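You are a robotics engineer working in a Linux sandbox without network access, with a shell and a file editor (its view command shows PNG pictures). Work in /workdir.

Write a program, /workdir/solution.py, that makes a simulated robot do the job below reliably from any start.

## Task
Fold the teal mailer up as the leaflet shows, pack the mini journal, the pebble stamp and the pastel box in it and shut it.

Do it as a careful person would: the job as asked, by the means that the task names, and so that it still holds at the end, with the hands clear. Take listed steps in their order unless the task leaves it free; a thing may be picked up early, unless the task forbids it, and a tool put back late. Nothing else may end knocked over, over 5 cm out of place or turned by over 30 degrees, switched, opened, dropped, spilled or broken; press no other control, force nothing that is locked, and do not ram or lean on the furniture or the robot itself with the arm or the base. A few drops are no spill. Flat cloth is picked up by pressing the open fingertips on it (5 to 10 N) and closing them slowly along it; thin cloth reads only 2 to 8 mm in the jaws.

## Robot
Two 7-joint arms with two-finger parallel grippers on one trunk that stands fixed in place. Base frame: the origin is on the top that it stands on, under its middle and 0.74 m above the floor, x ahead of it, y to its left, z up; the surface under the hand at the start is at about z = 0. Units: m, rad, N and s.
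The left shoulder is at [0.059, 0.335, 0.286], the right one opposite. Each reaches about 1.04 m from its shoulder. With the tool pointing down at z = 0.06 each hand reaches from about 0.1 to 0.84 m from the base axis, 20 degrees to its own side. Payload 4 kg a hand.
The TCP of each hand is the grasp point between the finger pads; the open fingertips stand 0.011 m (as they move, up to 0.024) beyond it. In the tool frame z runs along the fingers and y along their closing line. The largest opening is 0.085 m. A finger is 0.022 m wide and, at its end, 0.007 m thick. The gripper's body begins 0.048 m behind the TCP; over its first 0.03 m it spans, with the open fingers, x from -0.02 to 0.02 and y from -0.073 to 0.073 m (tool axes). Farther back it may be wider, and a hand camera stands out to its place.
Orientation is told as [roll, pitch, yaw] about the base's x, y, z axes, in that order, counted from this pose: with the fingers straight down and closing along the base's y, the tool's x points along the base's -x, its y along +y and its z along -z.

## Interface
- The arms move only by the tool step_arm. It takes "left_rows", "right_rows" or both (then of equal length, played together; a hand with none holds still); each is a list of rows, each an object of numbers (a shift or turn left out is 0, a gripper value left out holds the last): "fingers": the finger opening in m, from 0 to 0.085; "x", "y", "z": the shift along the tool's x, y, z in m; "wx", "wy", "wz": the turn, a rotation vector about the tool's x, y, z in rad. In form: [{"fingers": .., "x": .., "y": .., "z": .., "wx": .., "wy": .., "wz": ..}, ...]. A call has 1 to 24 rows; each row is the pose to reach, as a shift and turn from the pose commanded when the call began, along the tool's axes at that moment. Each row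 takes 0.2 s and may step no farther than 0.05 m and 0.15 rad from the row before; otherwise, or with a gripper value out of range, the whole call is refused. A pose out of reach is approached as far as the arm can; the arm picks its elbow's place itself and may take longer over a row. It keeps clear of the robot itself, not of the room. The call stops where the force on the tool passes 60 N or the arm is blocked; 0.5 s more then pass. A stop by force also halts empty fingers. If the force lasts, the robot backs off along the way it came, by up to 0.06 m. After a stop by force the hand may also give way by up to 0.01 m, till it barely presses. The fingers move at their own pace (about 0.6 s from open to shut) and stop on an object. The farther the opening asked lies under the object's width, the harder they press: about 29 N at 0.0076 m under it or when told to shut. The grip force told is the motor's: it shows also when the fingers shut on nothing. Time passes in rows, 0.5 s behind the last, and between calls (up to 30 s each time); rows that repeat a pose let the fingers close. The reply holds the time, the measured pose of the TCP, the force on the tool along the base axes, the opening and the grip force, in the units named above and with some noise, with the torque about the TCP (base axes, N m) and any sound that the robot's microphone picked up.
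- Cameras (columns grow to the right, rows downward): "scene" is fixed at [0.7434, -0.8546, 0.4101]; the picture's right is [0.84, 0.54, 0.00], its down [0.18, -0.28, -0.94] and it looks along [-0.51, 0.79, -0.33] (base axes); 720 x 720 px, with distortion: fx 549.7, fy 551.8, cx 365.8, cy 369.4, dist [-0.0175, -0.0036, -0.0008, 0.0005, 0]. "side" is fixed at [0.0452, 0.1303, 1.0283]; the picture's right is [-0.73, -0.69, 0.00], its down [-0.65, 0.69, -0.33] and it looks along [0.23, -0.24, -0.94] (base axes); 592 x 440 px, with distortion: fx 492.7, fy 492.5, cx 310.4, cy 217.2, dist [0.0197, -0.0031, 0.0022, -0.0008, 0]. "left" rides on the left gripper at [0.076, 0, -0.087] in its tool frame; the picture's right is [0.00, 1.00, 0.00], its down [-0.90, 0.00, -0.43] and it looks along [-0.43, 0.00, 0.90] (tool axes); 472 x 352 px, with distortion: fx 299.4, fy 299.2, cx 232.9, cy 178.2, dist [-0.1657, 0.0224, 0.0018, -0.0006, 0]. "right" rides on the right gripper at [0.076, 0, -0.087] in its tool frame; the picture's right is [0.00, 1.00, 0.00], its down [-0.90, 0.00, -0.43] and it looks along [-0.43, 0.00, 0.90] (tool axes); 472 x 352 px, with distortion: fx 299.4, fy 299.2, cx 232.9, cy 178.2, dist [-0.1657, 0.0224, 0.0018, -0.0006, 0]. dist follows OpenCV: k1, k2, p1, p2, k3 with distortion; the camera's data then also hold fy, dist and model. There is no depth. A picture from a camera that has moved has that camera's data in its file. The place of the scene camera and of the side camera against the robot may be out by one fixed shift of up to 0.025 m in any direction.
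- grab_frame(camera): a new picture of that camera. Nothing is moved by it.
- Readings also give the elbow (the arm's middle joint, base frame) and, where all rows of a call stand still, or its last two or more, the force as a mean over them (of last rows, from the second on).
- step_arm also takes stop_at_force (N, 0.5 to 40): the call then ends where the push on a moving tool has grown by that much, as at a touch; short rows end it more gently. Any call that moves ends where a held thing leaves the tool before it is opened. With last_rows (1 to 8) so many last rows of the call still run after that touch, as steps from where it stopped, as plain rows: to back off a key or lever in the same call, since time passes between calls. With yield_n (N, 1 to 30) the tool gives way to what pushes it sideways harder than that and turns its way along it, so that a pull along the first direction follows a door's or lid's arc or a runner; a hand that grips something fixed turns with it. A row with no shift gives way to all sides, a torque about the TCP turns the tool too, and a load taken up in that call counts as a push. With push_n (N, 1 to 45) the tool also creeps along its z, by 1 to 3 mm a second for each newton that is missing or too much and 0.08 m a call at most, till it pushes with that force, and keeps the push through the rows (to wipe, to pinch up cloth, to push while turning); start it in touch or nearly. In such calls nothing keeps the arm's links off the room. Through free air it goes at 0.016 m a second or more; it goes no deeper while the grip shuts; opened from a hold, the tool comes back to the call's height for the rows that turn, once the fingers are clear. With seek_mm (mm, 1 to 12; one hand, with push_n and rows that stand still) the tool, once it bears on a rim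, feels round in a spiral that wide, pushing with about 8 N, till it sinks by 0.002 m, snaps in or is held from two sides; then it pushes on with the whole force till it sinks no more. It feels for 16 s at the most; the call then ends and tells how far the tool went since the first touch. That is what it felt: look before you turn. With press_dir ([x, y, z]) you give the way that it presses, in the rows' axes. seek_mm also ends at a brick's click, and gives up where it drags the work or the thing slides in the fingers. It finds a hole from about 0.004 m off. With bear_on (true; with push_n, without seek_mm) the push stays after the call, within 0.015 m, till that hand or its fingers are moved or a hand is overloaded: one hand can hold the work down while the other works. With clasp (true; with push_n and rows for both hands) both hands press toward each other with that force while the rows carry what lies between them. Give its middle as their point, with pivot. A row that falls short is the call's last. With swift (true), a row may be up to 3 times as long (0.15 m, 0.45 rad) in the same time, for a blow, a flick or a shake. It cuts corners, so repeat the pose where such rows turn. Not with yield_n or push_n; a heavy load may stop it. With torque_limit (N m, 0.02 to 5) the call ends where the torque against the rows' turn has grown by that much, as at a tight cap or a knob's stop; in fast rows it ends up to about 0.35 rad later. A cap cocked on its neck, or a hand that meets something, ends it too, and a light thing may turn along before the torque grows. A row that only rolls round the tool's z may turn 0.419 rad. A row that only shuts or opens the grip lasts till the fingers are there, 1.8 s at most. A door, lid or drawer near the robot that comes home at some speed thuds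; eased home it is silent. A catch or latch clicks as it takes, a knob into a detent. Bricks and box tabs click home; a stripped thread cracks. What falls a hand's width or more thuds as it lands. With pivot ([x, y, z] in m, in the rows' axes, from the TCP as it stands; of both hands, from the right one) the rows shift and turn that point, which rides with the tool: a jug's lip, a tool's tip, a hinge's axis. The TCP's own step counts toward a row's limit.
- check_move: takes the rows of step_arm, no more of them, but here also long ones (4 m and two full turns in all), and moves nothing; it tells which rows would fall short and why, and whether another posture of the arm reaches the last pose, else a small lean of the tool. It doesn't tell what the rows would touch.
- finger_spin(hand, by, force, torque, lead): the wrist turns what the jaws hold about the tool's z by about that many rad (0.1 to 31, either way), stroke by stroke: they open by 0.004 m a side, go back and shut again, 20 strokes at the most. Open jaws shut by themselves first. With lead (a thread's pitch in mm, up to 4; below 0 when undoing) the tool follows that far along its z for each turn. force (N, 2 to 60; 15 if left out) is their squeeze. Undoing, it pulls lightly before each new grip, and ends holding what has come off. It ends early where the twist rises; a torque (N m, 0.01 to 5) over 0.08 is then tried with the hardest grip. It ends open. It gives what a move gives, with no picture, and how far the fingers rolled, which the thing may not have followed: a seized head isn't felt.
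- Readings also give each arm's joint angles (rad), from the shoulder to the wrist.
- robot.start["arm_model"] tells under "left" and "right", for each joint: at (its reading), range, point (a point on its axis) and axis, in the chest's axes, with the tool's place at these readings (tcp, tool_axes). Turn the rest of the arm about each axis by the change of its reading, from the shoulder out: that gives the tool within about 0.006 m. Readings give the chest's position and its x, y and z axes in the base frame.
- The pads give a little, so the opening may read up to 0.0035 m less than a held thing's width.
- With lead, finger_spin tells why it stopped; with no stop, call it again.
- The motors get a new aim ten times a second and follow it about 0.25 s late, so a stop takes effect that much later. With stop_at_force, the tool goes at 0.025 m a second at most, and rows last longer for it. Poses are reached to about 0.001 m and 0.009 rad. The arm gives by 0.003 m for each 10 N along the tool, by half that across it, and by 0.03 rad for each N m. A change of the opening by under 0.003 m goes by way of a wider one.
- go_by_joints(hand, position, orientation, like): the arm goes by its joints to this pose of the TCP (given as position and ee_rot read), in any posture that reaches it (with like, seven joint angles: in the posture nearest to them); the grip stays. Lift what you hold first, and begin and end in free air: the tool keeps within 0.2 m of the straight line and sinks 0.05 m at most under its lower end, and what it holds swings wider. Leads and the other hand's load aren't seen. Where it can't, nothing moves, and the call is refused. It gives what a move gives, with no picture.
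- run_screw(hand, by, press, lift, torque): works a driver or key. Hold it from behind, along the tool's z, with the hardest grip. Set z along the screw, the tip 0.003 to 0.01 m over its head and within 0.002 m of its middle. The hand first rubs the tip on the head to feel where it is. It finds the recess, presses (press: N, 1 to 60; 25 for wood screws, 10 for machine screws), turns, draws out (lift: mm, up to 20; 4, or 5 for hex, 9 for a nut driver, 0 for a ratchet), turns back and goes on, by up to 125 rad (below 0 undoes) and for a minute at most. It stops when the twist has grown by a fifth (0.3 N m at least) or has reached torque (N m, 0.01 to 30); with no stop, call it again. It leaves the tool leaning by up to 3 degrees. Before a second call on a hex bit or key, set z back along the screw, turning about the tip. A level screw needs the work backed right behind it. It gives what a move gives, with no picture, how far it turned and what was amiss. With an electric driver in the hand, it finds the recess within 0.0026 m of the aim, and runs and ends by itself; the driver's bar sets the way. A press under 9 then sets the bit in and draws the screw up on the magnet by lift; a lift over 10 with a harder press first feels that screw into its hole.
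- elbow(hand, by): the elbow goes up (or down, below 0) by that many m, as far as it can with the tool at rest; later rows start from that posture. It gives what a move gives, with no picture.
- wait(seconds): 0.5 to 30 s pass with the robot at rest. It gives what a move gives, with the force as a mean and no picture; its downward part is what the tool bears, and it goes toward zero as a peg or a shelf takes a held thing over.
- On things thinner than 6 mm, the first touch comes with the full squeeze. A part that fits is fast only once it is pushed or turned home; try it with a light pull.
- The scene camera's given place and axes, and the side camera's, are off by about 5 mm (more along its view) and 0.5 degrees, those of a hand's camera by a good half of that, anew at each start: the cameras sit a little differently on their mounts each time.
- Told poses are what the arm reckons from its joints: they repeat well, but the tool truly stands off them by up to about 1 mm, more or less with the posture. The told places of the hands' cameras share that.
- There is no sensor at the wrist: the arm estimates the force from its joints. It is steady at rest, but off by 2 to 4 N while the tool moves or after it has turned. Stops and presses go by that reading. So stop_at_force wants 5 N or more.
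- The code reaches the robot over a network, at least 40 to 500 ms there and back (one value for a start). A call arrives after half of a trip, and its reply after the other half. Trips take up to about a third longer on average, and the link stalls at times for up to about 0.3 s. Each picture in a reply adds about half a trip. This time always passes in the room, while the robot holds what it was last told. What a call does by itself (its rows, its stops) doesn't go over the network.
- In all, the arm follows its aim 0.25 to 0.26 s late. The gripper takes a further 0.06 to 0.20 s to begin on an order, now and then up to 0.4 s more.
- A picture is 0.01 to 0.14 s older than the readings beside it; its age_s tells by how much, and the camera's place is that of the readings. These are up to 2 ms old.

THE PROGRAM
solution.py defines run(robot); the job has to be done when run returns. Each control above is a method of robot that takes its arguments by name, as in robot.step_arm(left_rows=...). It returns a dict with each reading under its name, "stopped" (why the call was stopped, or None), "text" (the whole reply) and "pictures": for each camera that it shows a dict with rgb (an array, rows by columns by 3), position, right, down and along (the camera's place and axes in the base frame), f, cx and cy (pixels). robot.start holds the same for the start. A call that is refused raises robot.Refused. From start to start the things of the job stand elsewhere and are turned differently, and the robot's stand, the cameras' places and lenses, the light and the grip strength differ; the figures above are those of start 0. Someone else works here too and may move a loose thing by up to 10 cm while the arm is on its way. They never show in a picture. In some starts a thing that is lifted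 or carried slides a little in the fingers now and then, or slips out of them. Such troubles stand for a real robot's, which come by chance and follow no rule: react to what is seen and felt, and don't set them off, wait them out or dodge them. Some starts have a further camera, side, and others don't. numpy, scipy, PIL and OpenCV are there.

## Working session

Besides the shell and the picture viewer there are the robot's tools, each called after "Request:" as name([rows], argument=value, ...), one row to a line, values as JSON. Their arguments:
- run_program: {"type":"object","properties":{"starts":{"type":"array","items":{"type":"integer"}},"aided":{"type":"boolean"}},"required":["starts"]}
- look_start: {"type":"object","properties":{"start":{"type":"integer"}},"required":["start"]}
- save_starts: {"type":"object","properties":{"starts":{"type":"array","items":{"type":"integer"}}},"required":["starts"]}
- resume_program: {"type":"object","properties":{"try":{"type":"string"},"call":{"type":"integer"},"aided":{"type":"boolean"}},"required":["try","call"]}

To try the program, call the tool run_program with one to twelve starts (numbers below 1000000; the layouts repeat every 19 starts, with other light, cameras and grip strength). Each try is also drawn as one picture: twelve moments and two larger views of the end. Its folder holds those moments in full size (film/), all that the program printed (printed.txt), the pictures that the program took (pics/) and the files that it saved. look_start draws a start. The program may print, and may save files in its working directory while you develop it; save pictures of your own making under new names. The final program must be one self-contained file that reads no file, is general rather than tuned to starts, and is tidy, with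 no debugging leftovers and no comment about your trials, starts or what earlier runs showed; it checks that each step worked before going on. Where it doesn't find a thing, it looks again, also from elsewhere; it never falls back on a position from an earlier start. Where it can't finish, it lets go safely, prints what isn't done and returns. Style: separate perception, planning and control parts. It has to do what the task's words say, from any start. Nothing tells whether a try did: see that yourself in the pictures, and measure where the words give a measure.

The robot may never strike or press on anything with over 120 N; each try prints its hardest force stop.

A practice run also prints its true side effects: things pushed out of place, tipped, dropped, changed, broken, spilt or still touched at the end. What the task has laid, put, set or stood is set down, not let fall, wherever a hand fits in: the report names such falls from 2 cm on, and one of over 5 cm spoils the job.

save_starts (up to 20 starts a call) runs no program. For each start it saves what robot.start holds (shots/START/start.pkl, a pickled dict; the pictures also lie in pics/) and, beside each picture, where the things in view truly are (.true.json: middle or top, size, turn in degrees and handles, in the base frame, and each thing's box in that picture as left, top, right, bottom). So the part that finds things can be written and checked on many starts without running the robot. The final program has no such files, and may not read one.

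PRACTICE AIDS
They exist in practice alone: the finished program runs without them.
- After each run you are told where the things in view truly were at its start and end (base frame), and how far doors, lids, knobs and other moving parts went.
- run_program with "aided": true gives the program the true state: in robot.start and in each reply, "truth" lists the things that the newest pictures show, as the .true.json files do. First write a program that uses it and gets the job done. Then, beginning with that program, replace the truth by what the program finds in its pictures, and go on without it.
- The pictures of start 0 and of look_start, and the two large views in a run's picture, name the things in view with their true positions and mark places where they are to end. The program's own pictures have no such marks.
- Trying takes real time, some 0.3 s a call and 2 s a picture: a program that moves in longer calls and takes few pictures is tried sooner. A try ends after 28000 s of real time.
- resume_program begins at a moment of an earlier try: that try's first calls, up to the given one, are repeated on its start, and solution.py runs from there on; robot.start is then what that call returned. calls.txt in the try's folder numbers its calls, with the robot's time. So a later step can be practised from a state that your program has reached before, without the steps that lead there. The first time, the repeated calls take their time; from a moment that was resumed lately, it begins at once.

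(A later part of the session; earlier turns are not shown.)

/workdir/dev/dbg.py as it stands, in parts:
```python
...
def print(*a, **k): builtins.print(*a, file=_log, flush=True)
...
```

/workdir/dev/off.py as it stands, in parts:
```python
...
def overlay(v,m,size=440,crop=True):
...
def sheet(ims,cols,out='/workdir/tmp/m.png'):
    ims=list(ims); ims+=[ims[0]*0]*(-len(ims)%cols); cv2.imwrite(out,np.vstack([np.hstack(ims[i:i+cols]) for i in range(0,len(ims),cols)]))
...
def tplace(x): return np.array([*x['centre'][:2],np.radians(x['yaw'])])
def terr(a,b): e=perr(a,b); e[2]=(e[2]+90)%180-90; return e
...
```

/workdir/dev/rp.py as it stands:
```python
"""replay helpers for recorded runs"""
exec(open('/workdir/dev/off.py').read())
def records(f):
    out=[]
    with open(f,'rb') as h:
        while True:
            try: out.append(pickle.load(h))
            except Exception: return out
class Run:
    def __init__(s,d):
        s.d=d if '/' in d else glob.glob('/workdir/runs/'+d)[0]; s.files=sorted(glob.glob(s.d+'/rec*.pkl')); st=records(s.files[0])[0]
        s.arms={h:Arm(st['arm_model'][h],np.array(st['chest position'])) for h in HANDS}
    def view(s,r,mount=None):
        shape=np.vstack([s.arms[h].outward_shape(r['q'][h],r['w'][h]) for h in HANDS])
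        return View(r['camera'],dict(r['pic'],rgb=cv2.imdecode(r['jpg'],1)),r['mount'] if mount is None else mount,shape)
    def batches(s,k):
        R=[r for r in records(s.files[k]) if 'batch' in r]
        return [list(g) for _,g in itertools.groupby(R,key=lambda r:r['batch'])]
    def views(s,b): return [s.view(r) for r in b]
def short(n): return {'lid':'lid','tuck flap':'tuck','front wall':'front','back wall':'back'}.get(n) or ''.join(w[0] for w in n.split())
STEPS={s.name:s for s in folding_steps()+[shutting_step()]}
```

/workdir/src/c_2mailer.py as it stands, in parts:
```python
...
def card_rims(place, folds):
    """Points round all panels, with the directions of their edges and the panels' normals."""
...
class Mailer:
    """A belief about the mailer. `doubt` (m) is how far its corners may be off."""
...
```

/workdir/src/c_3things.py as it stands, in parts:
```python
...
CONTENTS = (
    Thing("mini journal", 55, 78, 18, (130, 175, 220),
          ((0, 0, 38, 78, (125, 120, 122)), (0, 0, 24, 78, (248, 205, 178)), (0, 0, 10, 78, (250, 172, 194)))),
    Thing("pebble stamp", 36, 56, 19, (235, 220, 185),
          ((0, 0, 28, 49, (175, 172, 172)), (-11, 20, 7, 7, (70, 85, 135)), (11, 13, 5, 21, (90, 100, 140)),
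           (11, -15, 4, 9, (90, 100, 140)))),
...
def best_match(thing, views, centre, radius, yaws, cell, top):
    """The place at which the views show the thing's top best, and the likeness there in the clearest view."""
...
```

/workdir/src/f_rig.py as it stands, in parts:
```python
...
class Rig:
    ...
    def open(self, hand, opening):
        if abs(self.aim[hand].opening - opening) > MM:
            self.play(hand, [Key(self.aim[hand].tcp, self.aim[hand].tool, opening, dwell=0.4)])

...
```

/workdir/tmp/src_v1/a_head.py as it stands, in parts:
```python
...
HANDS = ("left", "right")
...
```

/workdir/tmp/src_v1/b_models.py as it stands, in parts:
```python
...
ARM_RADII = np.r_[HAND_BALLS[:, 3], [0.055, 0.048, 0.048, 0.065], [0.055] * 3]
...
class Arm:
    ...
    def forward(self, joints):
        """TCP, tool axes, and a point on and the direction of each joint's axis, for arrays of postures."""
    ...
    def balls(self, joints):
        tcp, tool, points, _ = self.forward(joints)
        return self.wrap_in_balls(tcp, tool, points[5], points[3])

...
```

View /workdir/tmp/m.png

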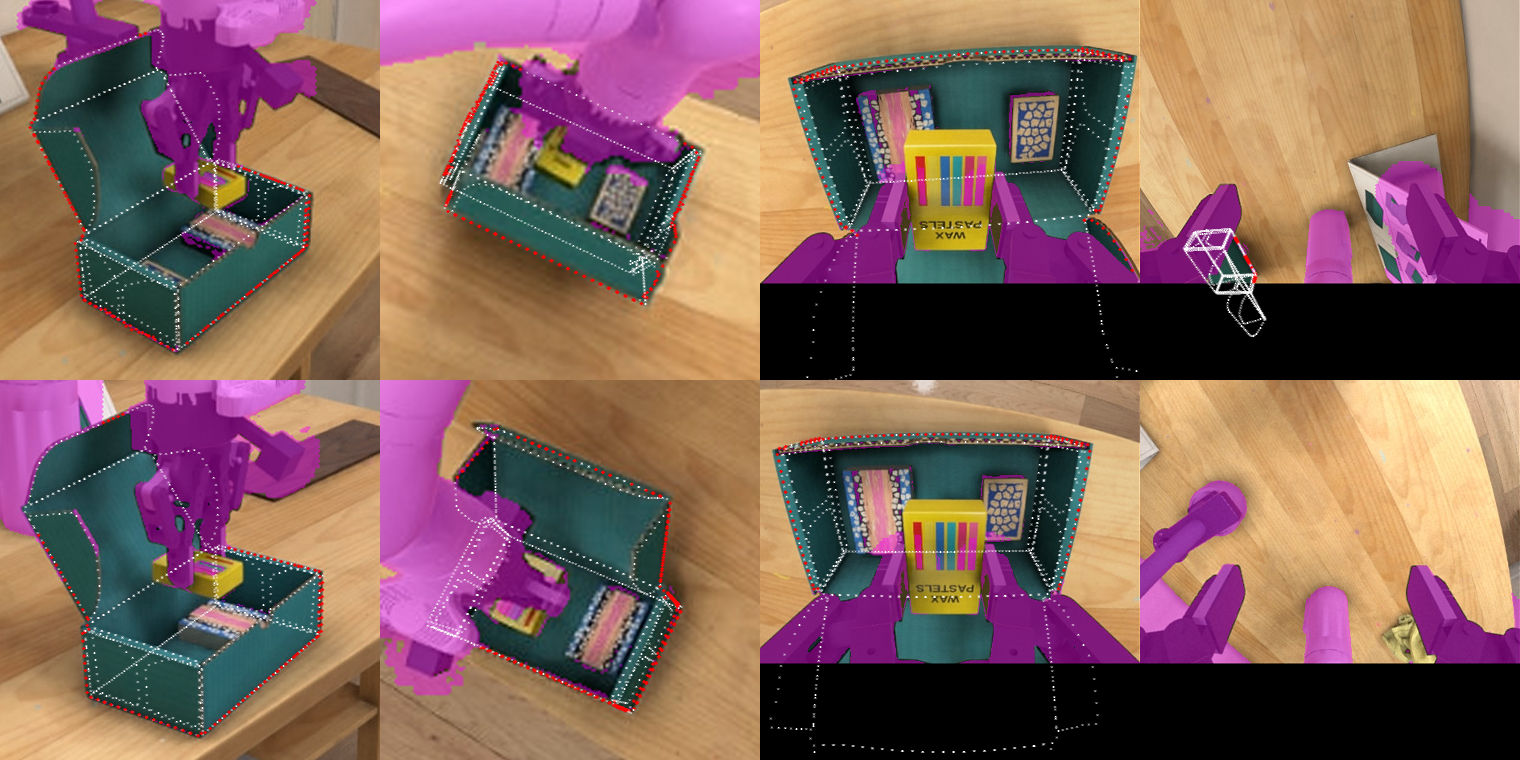

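```bash
cd /workdir && cat > tmp/q.py <<'EOF'
exec(open('/workdir/dev/rp.py').read())
ims=[]
for n,tag,N in (('022_start222','pack pebble stamp',3),('022_start265','pack mini journal',5)):
    R=Run(n)
    for k in range(len(R.files)):
        B=R.batches(k)
        if B and B[0][0]['tag']==tag:
            for b in B[:N]:
                r=b[0]; m=Mailer(*r['belief']); t=cKDTree(card_rims(m.place,m.folds)[0])
                print(n,r['call'],r['place'],r['belief'][0],[((t.query(R.arms[h].balls(r['q'][h]))[0]-ARM_RADII).min().round(3)) for h in HANDS])
                for r in b:
                    if r['camera'] in('scene','side') and len(b)>2: ims.append(overlay(R.view(r),m,480,crop=False))
            break
sheet(ims[::2]+ims[1::2],3)
EOF
python3 tmp/q.py; sed -n 563,575p runs/022_start222/calls.txt | tr '\n' ';';  python3 dev/lg2.py runs/022_start265 | grep -E '^#(pack|prise [ft])' | head -7 | sed -E 's/<0\.0[0-9] [^>]*>//g; s/ +/ /g' | cut -c1-700
```

```text
022_start222 565 [ 0.38  -0.244 -0.164] [ 0.381 -0.244 -0.173] [np.float64(0.316), np.float64(0.228)]
022_start222 566 [ 0.38  -0.244 -0.164] [ 0.381 -0.244 -0.173] [np.float64(0.316), np.float64(0.228)]
022_start222 572 [ 0.394 -0.223 -0.416] [ 0.381 -0.244 -0.173] [np.float64(0.517), np.float64(0.2)]
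022_start265 623 [ 0.242 -0.029 -1.923] [ 0.243 -0.029 -1.928] [np.float64(0.069), np.float64(0.036)]
022_start265 624 [ 0.242 -0.029 -1.923] [ 0.243 -0.029 -1.928] [np.float64(0.069), np.float64(0.036)]
022_start265 631 [ 0.242 -0.029 -1.918] [ 0.243 -0.029 -1.928] [np.float64(0.166), np.float64(0.021)]
022_start265 635 [ 0.242 -0.029 -1.918] [ 0.243 -0.03  -1.926] [np.float64(0.164), np.float64(0.02)]
022_start265 642 [ 0.295 -0.051 -2.08 ] [ 0.243 -0.03  -1.926] [np.float64(0.164), np.float64(0.037)]
563 1141.9 s grab_frame;564 1147.7 s go_by_joints;565 1148.0 s grab_frame;566 1148.5 s grab_frame;567 1149.1 s grab_frame;568 1161.4 s go_by_joints;569 1163.8 s step_arm;570 1173.5 s go_by_joints;571 1176.4 s step_arm;572 1176.7 s grab_frame;573 1177.2 s grab_frame;574 1177.7 s grab_frame;575 1178.2 s grab_frame;#prise front wall c49 m27r lever15 BOX 254 -146 29.2 H26/11 .in w0 stopped in row 7 (left hand): FORCE 60 N Attempt 1 failed: stopped in row 7 (left hand): FORCE 60 N 
#prise front wall c66 BOX 251 -149 28.8 L L VF0 m27r lever15 H26/11 .in[10 -2 3] w0 .lift[9 -2 4] w0 front=51 BOX 249 -151 28.4 VT52 
#prise tuck flap c103 m-25l lever1 SLIDE from [0.249 -0.151 0.492] BOX 256 -208 -24.7 SLID to [0.257 -0.208 -0.433] t282 m7l lever5 H35/11 .in[-13 0 2] w0 .lift[1 1 0] w0 tuck=8 L L VF7 Attempt 1 failed: couldn't prise the tuck flap 
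#prise tuck flap c149 m8l lever5 SLIDE from [0.257 -0.209 -0.432] BOX 260 -212 -26.9 SLID to [0.261 -0.213 -0.471] t362 m12l lever5 H35/11 .in[-14 0 2] w0 .lift[-4 0 1] w0 tuck=54 VT52 
#pack mini journal c620 L f:journal 0.75 [1.8 -1.6 -1. ] m29r f:journal 0.84 [0.1 -1.6 0.5] m29r BOX 295 -51 -119.2 f:journal 0.46 None .[-1 0 4] w55 z29 min -7 23 z3; pas -134 -62 z6 yaw-76 L f:journal 0.84 [-0.5 -0.1 0.5] m29l L f:journal 0.86 [-0. 0.8 0.5] min -9 50 z3; pas -134 -62 z6 yaw-76 
#pack pebble stamp c678 L f:stamp 0.89 [1.3 -0.5 0.5] m31l f:stamp 0.83 [0.3 -0.5 -1. ] m31l lid=-21 tuck=48 BOX 292 -174 -97.5 f:stamp 0.25 None . w36 z106 TOUCH back=89 lid=-19 BOX 285 -284 -96.0 f:stamp 0.30 None . w36 z107 TOUCH BOX 282 -394 -90.8 f:stamp 0.35 None . w36 z113 left hand out of reach, approached as far as the arm can: row 4 (row 4: joint 4 at its end (1 is at the shoulder); short by 0.029 m and 0.017 rad) min -12 55 z3 yaw2; peb -117 -19 z83 yaw-5 tilt1; pas -491 15 z6 yaw76 Attempt 1 failed: out of the left hand's reach . w36 z107 TOUCH min -13 55 z3 yaw2; peb -112 -20 z76 yaw-2; pas -570 23 z6 yaw75 . w44 left hand out of reach, approached as far as the arm can: row 10 (
#pack pebble stamp c723 L f:stamp 0.50 None L f:stamp 0.44 None L f:stamp 0.43 None L f:stamp 0.68 [2.6 6.2 -3. ] back=91 lid=-22 tuck=50 BOX 282 -475 -90.1 L f:stamp 0.68 [0.3 -1.9 0. ] min -13 55 z3 yaw2; peb -112 -25 z0 yaw-3; pas -571 25 z6 yaw75 Attempt 2 failed: the pebble stamp isn't in the mailer 
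```

View /workdir/tmp/m.png

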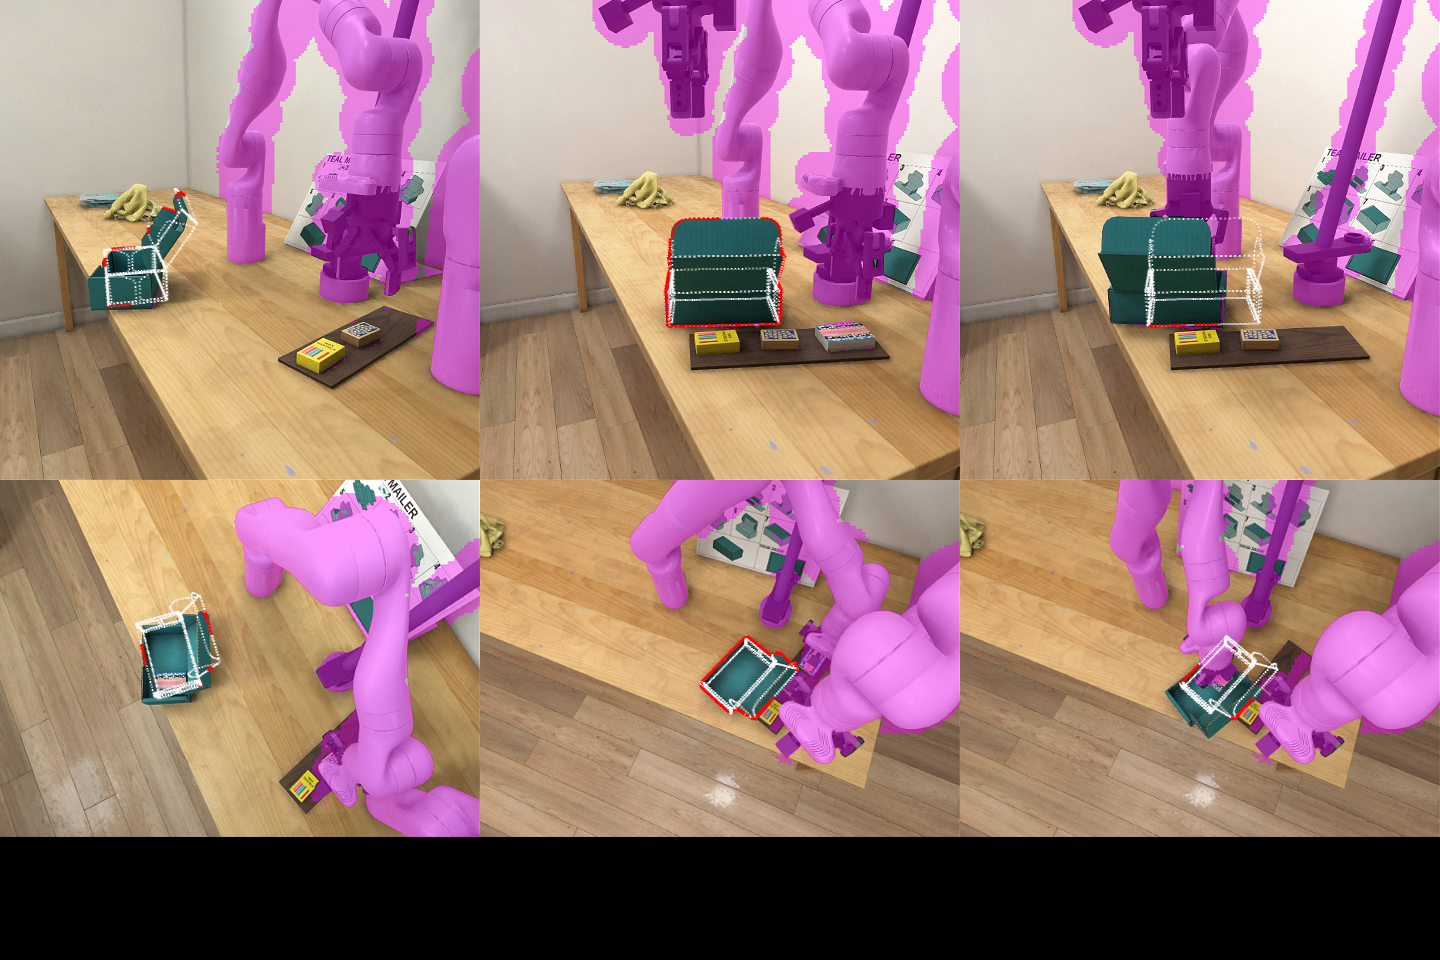

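```bash
cd /workdir && sed -n 52,72p src/c_3things.py; cat > tmp/q.py <<'EOF'
exec(open('/workdir/dev/rp.py').read())
for n in ('022_start38','022_start182','022_start79','022_start99','022_start222','021_start21','021_start28','021_start33'):
    R=Run(n)
    for k in range(len(R.files)):
        B=R.batches(k)
        if B and B[0][0]['tag'].startswith('pack'):
            thing=next(t for t in CONTENTS if t.name==B[0][0]['tag'][5:])
            for b in B:
                if b[0].get('loaded') and len(b)>2:
                    h=b[0]['loaded']; r=next(r for r in b if r['camera']==h); v=R.view(r); x=r['things'][thing.name]; tp=tplace(x); out=[]
                    tcp,tool=R.arms[h].forward(r['q'][h])[:2]
                    for mode in range(3):
                        if mode==1: v.open[:]=1
                        if mode==2: v.rgb=cv2.GaussianBlur(v.rgb,(0,0),4)
                        p,s=best_match(thing,[v],np.r_[tcp[:2],0],0.02,np.arctan2(tool[1,1],tool[0,1])+np.array([0,np.pi]),thing.width/24,x['foot_top_z'][1]); out+=[round(s,2),terr(p,tp)[:2]]
                    print(n[-3:],thing.name[:4],((np.array(x['centre'])-tcp)@tool*1000).round(0),*out)
EOF
python3 tmp/q.py
```

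```text
    return cv2.matchTemplate(features(image, 30), features(drawing, 0), cv2.TM_CCOEFF_NORMED)


def best_match(thing, views, centre, radius, yaws, cell, top):
    """The place at which the views show the thing's top best, and the likeness there in the clearest view."""
    drawings = [thing.drawing(cell, ground) for ground in (PINE, WALNUT, TEAL) if ground != thing.colour]
    rim = np.array(drawings[0].shape[:2]) // 2
    count = int(radius / MM / cell)
    rows, columns = (np.arange(-count - extra, count + extra + 1) * cell * MM for extra in rim)
    cells = np.stack(np.broadcast_arrays(columns, rows[:, None], top), axis=-1)
    found = []
    for yaw in yaws:
        points = to_world([*centre[:2], yaw], cells)
        images = [view.colours_at(points, PINE) for view in views]
        for drawing in drawings:
            scores = np.array([likeness(image, drawing) for image in images]).clip(0)
            total = (scores ** 4).sum(0)
            row, column = np.unravel_index(total.argmax(), total.shape)
            place = np.append(points[row + rim[0], column + rim[1], :2], yaw)
            found.append((total.max(), place, scores[:, row, column].max()))
    return max(found, key=lambda match: match[0])[1:]
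t38 mini [-5.  0. 18.] 0.42 [-2.4 -5.1] 0.75 [-2.4 -5.1] 0.79 [-2.4 -5.1]
t38 pebb [-3. -1. 20.] 0.32 [-4.  -4.5] 0.41 [ -0.9 -11.9] 0.43 [ -0.9 -10.4]
t38 past [-3.  0. 19.] 0.54 [ 0.2 -3.4] 0.63 [ 0.2 -3.4] 0.63 [ 0.2 -5.1]
182 mini [-2. -1. 15.] 0.48 [-1.6  3.9] 0.78 [0.6 3.9] 0.8 [0.6 3.9]
182 pebb [ 2. -1. 20.] 0.37 [-1.2 -1.1] 0.45 [ 0.3 -1.1] 0.46 [ 0.3 -4.1]
182 past [-0. -2. 20.] 0.53 [-0.1 -1.6] 0.65 [-0.1 -1.6] 0.66 [-0.1 -1.6]
t79 mini [-0. -1. 17.] 0.42 [ 1.5 -5. ] 0.75 [ 1.5 -5. ] 0.78 [ 1.5 -5. ]
t79 pebb [-0. -0. 21.] 0.4 [ 1.1 -1.6] 0.4 [ 1.1 -4.6] 0.43 [ 1.  -6.1]
t79 past [ 1.  0. 19.] 0.55 [ 2.  -2.2] 0.62 [ 2.  -0.5] 0.62 [ 2.  -2.2]
t99 mini [ 0.  1. 18.] 0.42 [-0.7  2.1] 0.78 [-0.7  2.1] 0.79 [-0.7  2.1]
t99 pebb [ 1.  1. 21.] 0.35 [-1.   0.9] 0.36 [2.  0.9] 0.33 [ 0.5 -0.6]
t99 past [-0.  1. 19.] 0.48 [2.4 1.1] 0.6 [0.8 1.2] 0.59 [ 0.7 -0.5]
222 mini [-1. -1. 18.] 0.49 [ 1.2 -3.4] 0.78 [-1.1 -3.4] 0.8 [-1.1 -3.4]
222 pebb [ 1. -0. 21.] 0.36 [-0.4 -0.6] 0.41 [-0.4 -8.1] 0.43 [-0.4 -6.6]
222 past [ 1. -0. 19.] 0.53 [1.5 1. ] 0.58 [-0.1 -0.7] 0.58 [-0.1 -0.7]
```

```bash
cd /workdir && python3 dev/lg2.py runs/022_start99 | sed -n 3,16p | sed -E 's/<0\.0[0-9] [^>]*>//g; s/ +/ /g' | cut -c1-400; python3 dev/lg2.py runs/022_start244 | sed -n 8,15p | sed -E 's/ +/ /g' | cut -c1-300; cat dev/mass.py; cat dev/synth.py
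```

```text
#prise tuck flap c45 m18l lever44 BOX 208 -259 -124.7 H32/11 .in[-13 0 3] w0 .lift[-12 -1 4] w0 tuck=52 BOX 208 -261 -124.0 VT52 
#prise front wall c67 m-64l lever15 SLIDE from [0.207 -0.26 -2.169] BOX 254 -214 -78.2 SLID to [0.254 -0.213 -1.369] t240 m28r lever11 H21/11 .in[13 0 3] w0 .lift[8 1 7] w0 front=54 VT55 
#raise back wall c104 m28l H32/11 tuck=20 back=46 VT47 
#crease back wall c125 m13l H38/11 tuck=17 lid=-34 back=91 rbe=-42 VT88 
#crease front wall c147 m30r H19/11 rwt=2 rfe=-40 front=95 lfe=-40 VT94 
#fold right front ear c168 m7r SLIDE from [0.255 -0.212 -1.369] lid=-36 back=77 lbe=-42 BOX 308 -339 -51.6 tilt1 SLID to [0.306 -0.339 -0.902] t435 m-1000N Attempt 1 failed: no room to fold the right front ear 
#fold right front ear c185 m-1000N SLIDE from [0.306 -0.339 -0.902] tilt1 back=80 rbe=-35 front=90 BOX 305 -367 -23.9 SLID to [0.304 -0.366 -0.42 ] t460 m29l H35/11 back=82 rfe=90 front=88 VT89 
#fold right back ear c221 m29l H35/11 rbe=90 VT91 
#fold left front ear c240 m26r H17/11 front=90 lfe=91 VT88 
#fold left back ear c262 m19r H14/11 BOX 306 -369 -24.1 lbe=91 VT97 
#prise left inner wall c281 m-1000N SLIDE from [0.305 -0.368 -0.417] back=80 BOX 422 -187 39.2 SLID to [0.422 -0.187 0.688] t649 m22r H14/11 .in[0 -11 3] w0 .lift[0 -1 0] w0 liw=54 VT57 
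#raise left outer wall c322 m30r H19/11 low=48 liw=28 VT48 
#iron left wall top c342 m30r H19/11 back=84 low=51 lwt=52 liw=33 BOX 424 -189 39.7 VT52 
#roll left inner wall c363 m30r H18/11 .shut[1 1 -1] w10 .[1 -1 0] w0 heard: click, click lbe=90 low=90 lwt=92 liw=87 VT90 
#fold right front ear c167 m30r H14/11 BOX 362 -353 -156.1 rfe=91 front=83 VT89 
#fold right back ear c187 m10r H14/12 <0.04 0.7 2.2 0.1 > rbe=89 back=82 VT94 
#fold left front ear c207 m-1l SLIDE from [0.362 -0.355 -2.724] <0.03 0.1 2.1 0.3 > front=89 BOX 359 -306 -147.4 SLID to [0.359 -0.308 -2.569] t447 m-1l H26/11 front=84 lfe=91 VT93 
#fold left back ear c242 m18l H28/11 lbe=89 VT90 
#prise left inner wall c261 m11l H35/11 .in[0 -11 3] w0 .lift[0 -4 7] w0 liw=54 VT57 
#raise left outer wall c283 m30l H29/11 low=49 liw=26 VT48 
#iron left wall top c305 m29l H28/11 low=53 lwt=46 liw=31 BOX 361 -307 -146.8 VT41 
#roll left inner wall c326 m29l H27/11 .shut[2 -1 -3] w9 <0.05 -0.7 1.3 -0.3 lwt:90/46 liw:90/64> back=84 liw=64 lfe=88 L L <0.05 -0.1 2. -0.2 low:-6/53 lwt:101/46 liw:90/64> VF-6 Attempt 1 failed: couldn't roll the left inner wall 
"""endless QUICK trials; dumps states of failures to tmp/fail"""
__name__='x'
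exec(open('/workdir/dev/synth.py').read()); cv2.setNumThreads(1); os.makedirs('/workdir/tmp/fail',exist_ok=True)
B=Hands.bring; LAST=[None]
def bring(s,goals):
    try: return B(s,goals)
    except Setback: LAST[0]=(goals,{h:s.rig.joints(h) for h in HANDS}); raise
Hands.bring=bring
for rep in range(int(sys.argv[1])):
    for n in map(int,sys.argv[2:]) if sys.argv[2:] else range(19):
        R=trial(n)
        if R.folds.get('lid')!=90: pickle.dump((n,LAST[0],R.place,R.folds,R.tag,R.things and {t.name:x for t,x in R.things.items()}),open('/workdir/tmp/fail/%d_%d.pkl'%(n,time.time()%1e5),'wb'))
"""whole job with a kinematic robot and drawn pictures"""
exec(open('/workdir/dev/off.py').read())
import os; QUICK=os.environ.get('QUICK'); FIND=find_thing
ROOMS=pickle.load(open('/workdir/dev/rooms.pkl','rb')); RAYS={}
class Synth(FakeRobot):
    def __init__(s,n,side=True,push=None):
        FakeRobot.__init__(s,n); r=s.room=ROOMS[n]; s.place=r['place'].copy(); s.folds={}; s.things={t:[r['things'][t.name].copy(),.006] for t in CONTENTS}
        if push is not None: s.place+=push
        s.cams=s.start['pictures']; s.held={}; s.sliding=False; s.watch=Synth.see; s.worst={}; s.tag=''
        if not side: del s.cams['side']
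        o,R=frame_of(r['leaf']); f=R[:,1]*np.sign(R[:,1]@r['ax'][:,0]); s.leaf=cKDTree([o+a*R[:,0]+(y0+(-.055-y0)*t)*f+.265*t*Z for a in np.linspace(-.21,.21,30) for t in np.linspace(0,1,25) for y0 in(.096,-.096)])
        s.end=max((to_world(r['board'],BOARD.corners())@r['ax'])[:,1])+.1
    def see(s,kind):
        B={h:s.arms[h].balls(s.q[h]) for h in HANDS}; o,R=frame_of(s.room['leaf'])
        def note(k,v):
            if v<s.worst.get(k,(9,))[0]: s.worst[k]=(v,'%s/%s/%.0f'%(s.tag,kind,s.t))
        note('arms',gap_between_arms(B['left'][None],B['right'][None])[0,0])
        for h in HANDS:
            b=B[h]; note('leaf',(s.leaf.query(b)[0]-ARM_RADII).min())
            note('wall',(b@s.room['ax'][:,0]-s.room['front']+.8-ARM_RADII).min()); note('stand',min((distance_to_rod(b,*r)-ARM_RADII).min() for r in STAND))
            if kind=='swing': note('card',(cKDTree(to_world(s.place,card_points(s.folds))).query(b)[0]-ARM_RADII).min())
            p,T=s.cmd[h]; hp=np.array([*(p+.02*T[:,2])[:2],np.arctan2(T[1,1],T[0,1])]); z=(p+.02*T[:,2])[2]
            def rel(pl): return (pl-hp)@frame_of(hp)[1]
            def absol(r): return hp+frame_of(hp)[1]@r
            if h in s.held:
                t,r,dz=s.held[h]
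                if t=='box':
                    if s.g[h]>.004: del s.held[h]
                    else: s.place=absol(r); s.carry_along()
                elif s.g[h]>t.width*MM:
                    del s.held[h]; q=Mailer(s.place,{}).relative(s.things[t][0]); s.things[t][1]=.003
                    s.things[t].append(q); s.carry_along()
                else: s.things[t]=[absol(r),z+dz]
            elif s.sliding and s.g[h]<.001 and z<.04: s.held[h]=('box',rel(s.place),0)
            else:
                for t,x in s.things.items():
                    if norm(x[0][:2]-hp[:2])<.008 and z<.025 and t.width-16<s.g[h]/MM<t.width: s.held[h]=(t,rel(x[0]),x[1]-z)
    def carry_along(s):
        for x in s.things.values():
            if len(x)>2: x[0]=s.place+frame_of(s.place)[1]@x[2]
    def reply(s,*a):
        r=FakeRobot.reply(s,*a); r['left_force']=r['right_force']=[0,0,0]
        for h,(t,_,_) in s.held.items(): r[h+'_gripper_width']=.003 if t=='box' else t.width*MM
        return r
    def grab_frame(s,camera):
        p=dict(s.cams[camera]); H,W=p['rgb'].shape[:2]; s.t+=.3
        if camera in HANDS:
            tcp,T=s.cmd[camera]; c,n=polar(1,25.5); p.update(position=tcp+T@HAND_CAMERA,right=T[:,1],down=T@[-c,0,-n],along=T@[-n,0,c])
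        v=View.__new__(View); v.position=np.array(p['position']); v.axes=np.array([p[k] for k in('right','down','along')]); v.mount=np.zeros(6); v.focal=np.array([p['f'],p['fy']]); v.centre=np.array([p['cx'],p['cy']]); v.distortion=np.array(p['dist'],float)
        k=(camera,p['f'])
        if k not in RAYS: g=np.dstack(np.meshgrid(np.arange(.5,W,2),np.arange(.5,H,2))); u=cv2.undistortPoints(((g-v.centre)/v.focal).reshape(-1,1,2),np.eye(3),v.distortion)[:,0]; RAYS[k]=np.c_[u,np.ones(len(u))].reshape(H//2,W//2,3)
        ax=s.room['ax']; d=RAYS[k]@v.axes@ax; q=v.position@ax+d*(v.position[2]/np.maximum(-d[...,2:],.02)); im=np.empty(q.shape,np.uint8); im[:]=(180,150,125)
        im[(q[...,0]<s.room['front'])&(q[...,1]<s.end)]=PINE; im[(q[...,0]<s.room['front']-.8)|(d[...,2]>-.1)]=(205,195,182); im=cv2.resize(im,(W,H))
        def poly(P,col):
            P=np.vstack([np.linspace(a,b,8)[:-1] for a,b in zip(P,np.roll(P,-1,0))])
            if (v.in_camera(P)[:,2]>.01).all(): cv2.fillPoly(im,[np.int32(v.project(P)*16)],[int(x) for x in col],cv2.LINE_8,4)
        o,R=frame_of(s.room['leaf']); f=R[:,1]*np.sign(R[:,1]@ax[:,0]); poly(np.array([o+a*.21*R[:,0]+y*f+z*Z for a,y,z in((1,.095,0),(-1,.095,0),(-1,-.06,.265),(1,-.06,.265))]),(225,220,210))
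        poly(to_world(s.room['board'],BOARD.corners())+.006*Z,WALNUT)
        for name,(A,sh) in panel_frames(s.folds).items():
            P=to_world(s.place,panel_corners(name)@A.T+sh); nn=frame_of(s.place)[1]@A[:,2]; poly(P+.0015*nn*np.sign(nn@(v.position-P[0])),(65,145,145))
        for t,x in s.things.items():
            for a,b,w,l,col in((0,0,t.width,t.length,t.colour),*t.patches): poly(to_world(x[0],Thing('',w,l,0,0).corners()+np.array([a,b,t.height])*MM)+x[1]*Z,col)
        p['rgb']=cv2.GaussianBlur(im,(0,0),.7); return {'pictures':{camera:p},'stopped':None,'text':''}
def trial(n,side=True,push=None):
    R=Synth(n,side,push); t=time.time(); log=[]; global Job,print; J0=Job
    class J(J0):
        def __init__(s,r):
            J0.__init__(s,r); R.job=s; f=s.eyes.shows_fold
            def g(step): R.folds|=step.leaves; s.rig.heard+='click click'; return f(step)
            s.eyes.shows_fold=g
            if QUICK:
                def refit(*a): s.world.mailer=Mailer(R.place.copy(),{c:R.folds.get(c,0) for c in CREASES},0); return True
                sv=s.eyes.survey; fn='/workdir/tmp/room%d.pkl'%n
                def survey():
                    if not os.path.exists(fn): sv(); pickle.dump((s.world.room.__dict__,R.q),open(fn,'wb'))
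                    d,R.q=pickle.load(open(fn,'rb')); room=Room.__new__(Room); room.__dict__=d; s.world.room=s.planner.room=room; refit()
                    R.cmd={h:R.arms[h].forward(R.q[h])[:2] for h in HANDS}; s.rig.note(R.reply()); [s.rig.take_aim_from_reading(h) for h in HANDS]
                    s.eyes.refit=refit; s.eyes.look=lambda *a:[]; globals()['TELLING_AREA']=-1; globals()['find_thing']=lambda t,*a:R.things[t][0].copy()
                s.eyes.survey=survey; globals()['find_thing']=FIND
        def fold(s,steps):
            R.tag=steps[0].name
            if not log: log.append('survey %.0fs %s'%(R.t,perr(s.world.mailer.place,R.place)))
            J0.fold(s,steps); log.append('.')
        def stroke(s,steps):
            J0.stroke(s,steps)
            for t,x in R.things.items():
                if steps[0].name=='push the %s aside'%t.name: x[2][1]=np.sign(x[2][1])*(76-t.width/2)*MM; R.carry_along()
        def rate(s,step):
            m=J0.rate(s,step)
            if step.in_line and m[1] and log: log.append('(%d L%d)'%(m[0]*1000,abs(m[1].keys[-1].tcp[1]-m[2].keys[0].tcp[1])*1000))
            return m
        def pack(s,*a): R.tag='pack'; J0.pack(s,*a); log.append('P')
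        def slide_for(s,*a):
            p=R.place.copy(); R.sliding=True
            try: J0.slide_for(s,*a)
            finally: R.sliding=False; log.append('[%.2f %d]'%(norm((R.place-p)[:2]),np.degrees(wrap(R.place[2]-p[2]))))
    Job=J; import builtins; print=lambda *a:log.append('<%s>'%' '.join(map(str,a)))
    try: run(R)
    finally: Job=J0; print=builtins.print; print(n,''.join(log),'sim %.0fs cpu %.0fs'%(R.t,time.time()-t),{k:(round(v*1000),g) for k,(v,g) in R.worst.items() if v<.005},flush=True)
    return R
if __name__=='__main__':
    cv2.setNumThreads(1)
    for n in map(int,sys.argv[1:]): trial(n%19,n<19)
```

```bash
cd /workdir && cat > tmp/q.py <<'EOF'
exec(open('/workdir/dev/rp.py').read())
ims=[]
for n,tag,N in (('022_start99','fold the right front ear',2),('022_start244','crease the front wall',2)):
    R=Run(n)
    for k in range(len(R.files)):
        B=R.batches(k)
        if B and B[0][0]['tag']==tag:
            for b in B[:N]:
                for r in b:
                    if r['camera'] in('scene','side') and len(b)>2: ims.append(cv2.resize(cv2.imdecode(r['jpg'],1)[...,::-1],(420,420 if r['camera']=='scene' else 312)))
            break
ims=[np.pad(i,((0,420-len(i)),(0,0),(0,0))) for i in ims]
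sheet(ims,4)
EOF
python3 tmp/q.py
```

```text
(no output)
```

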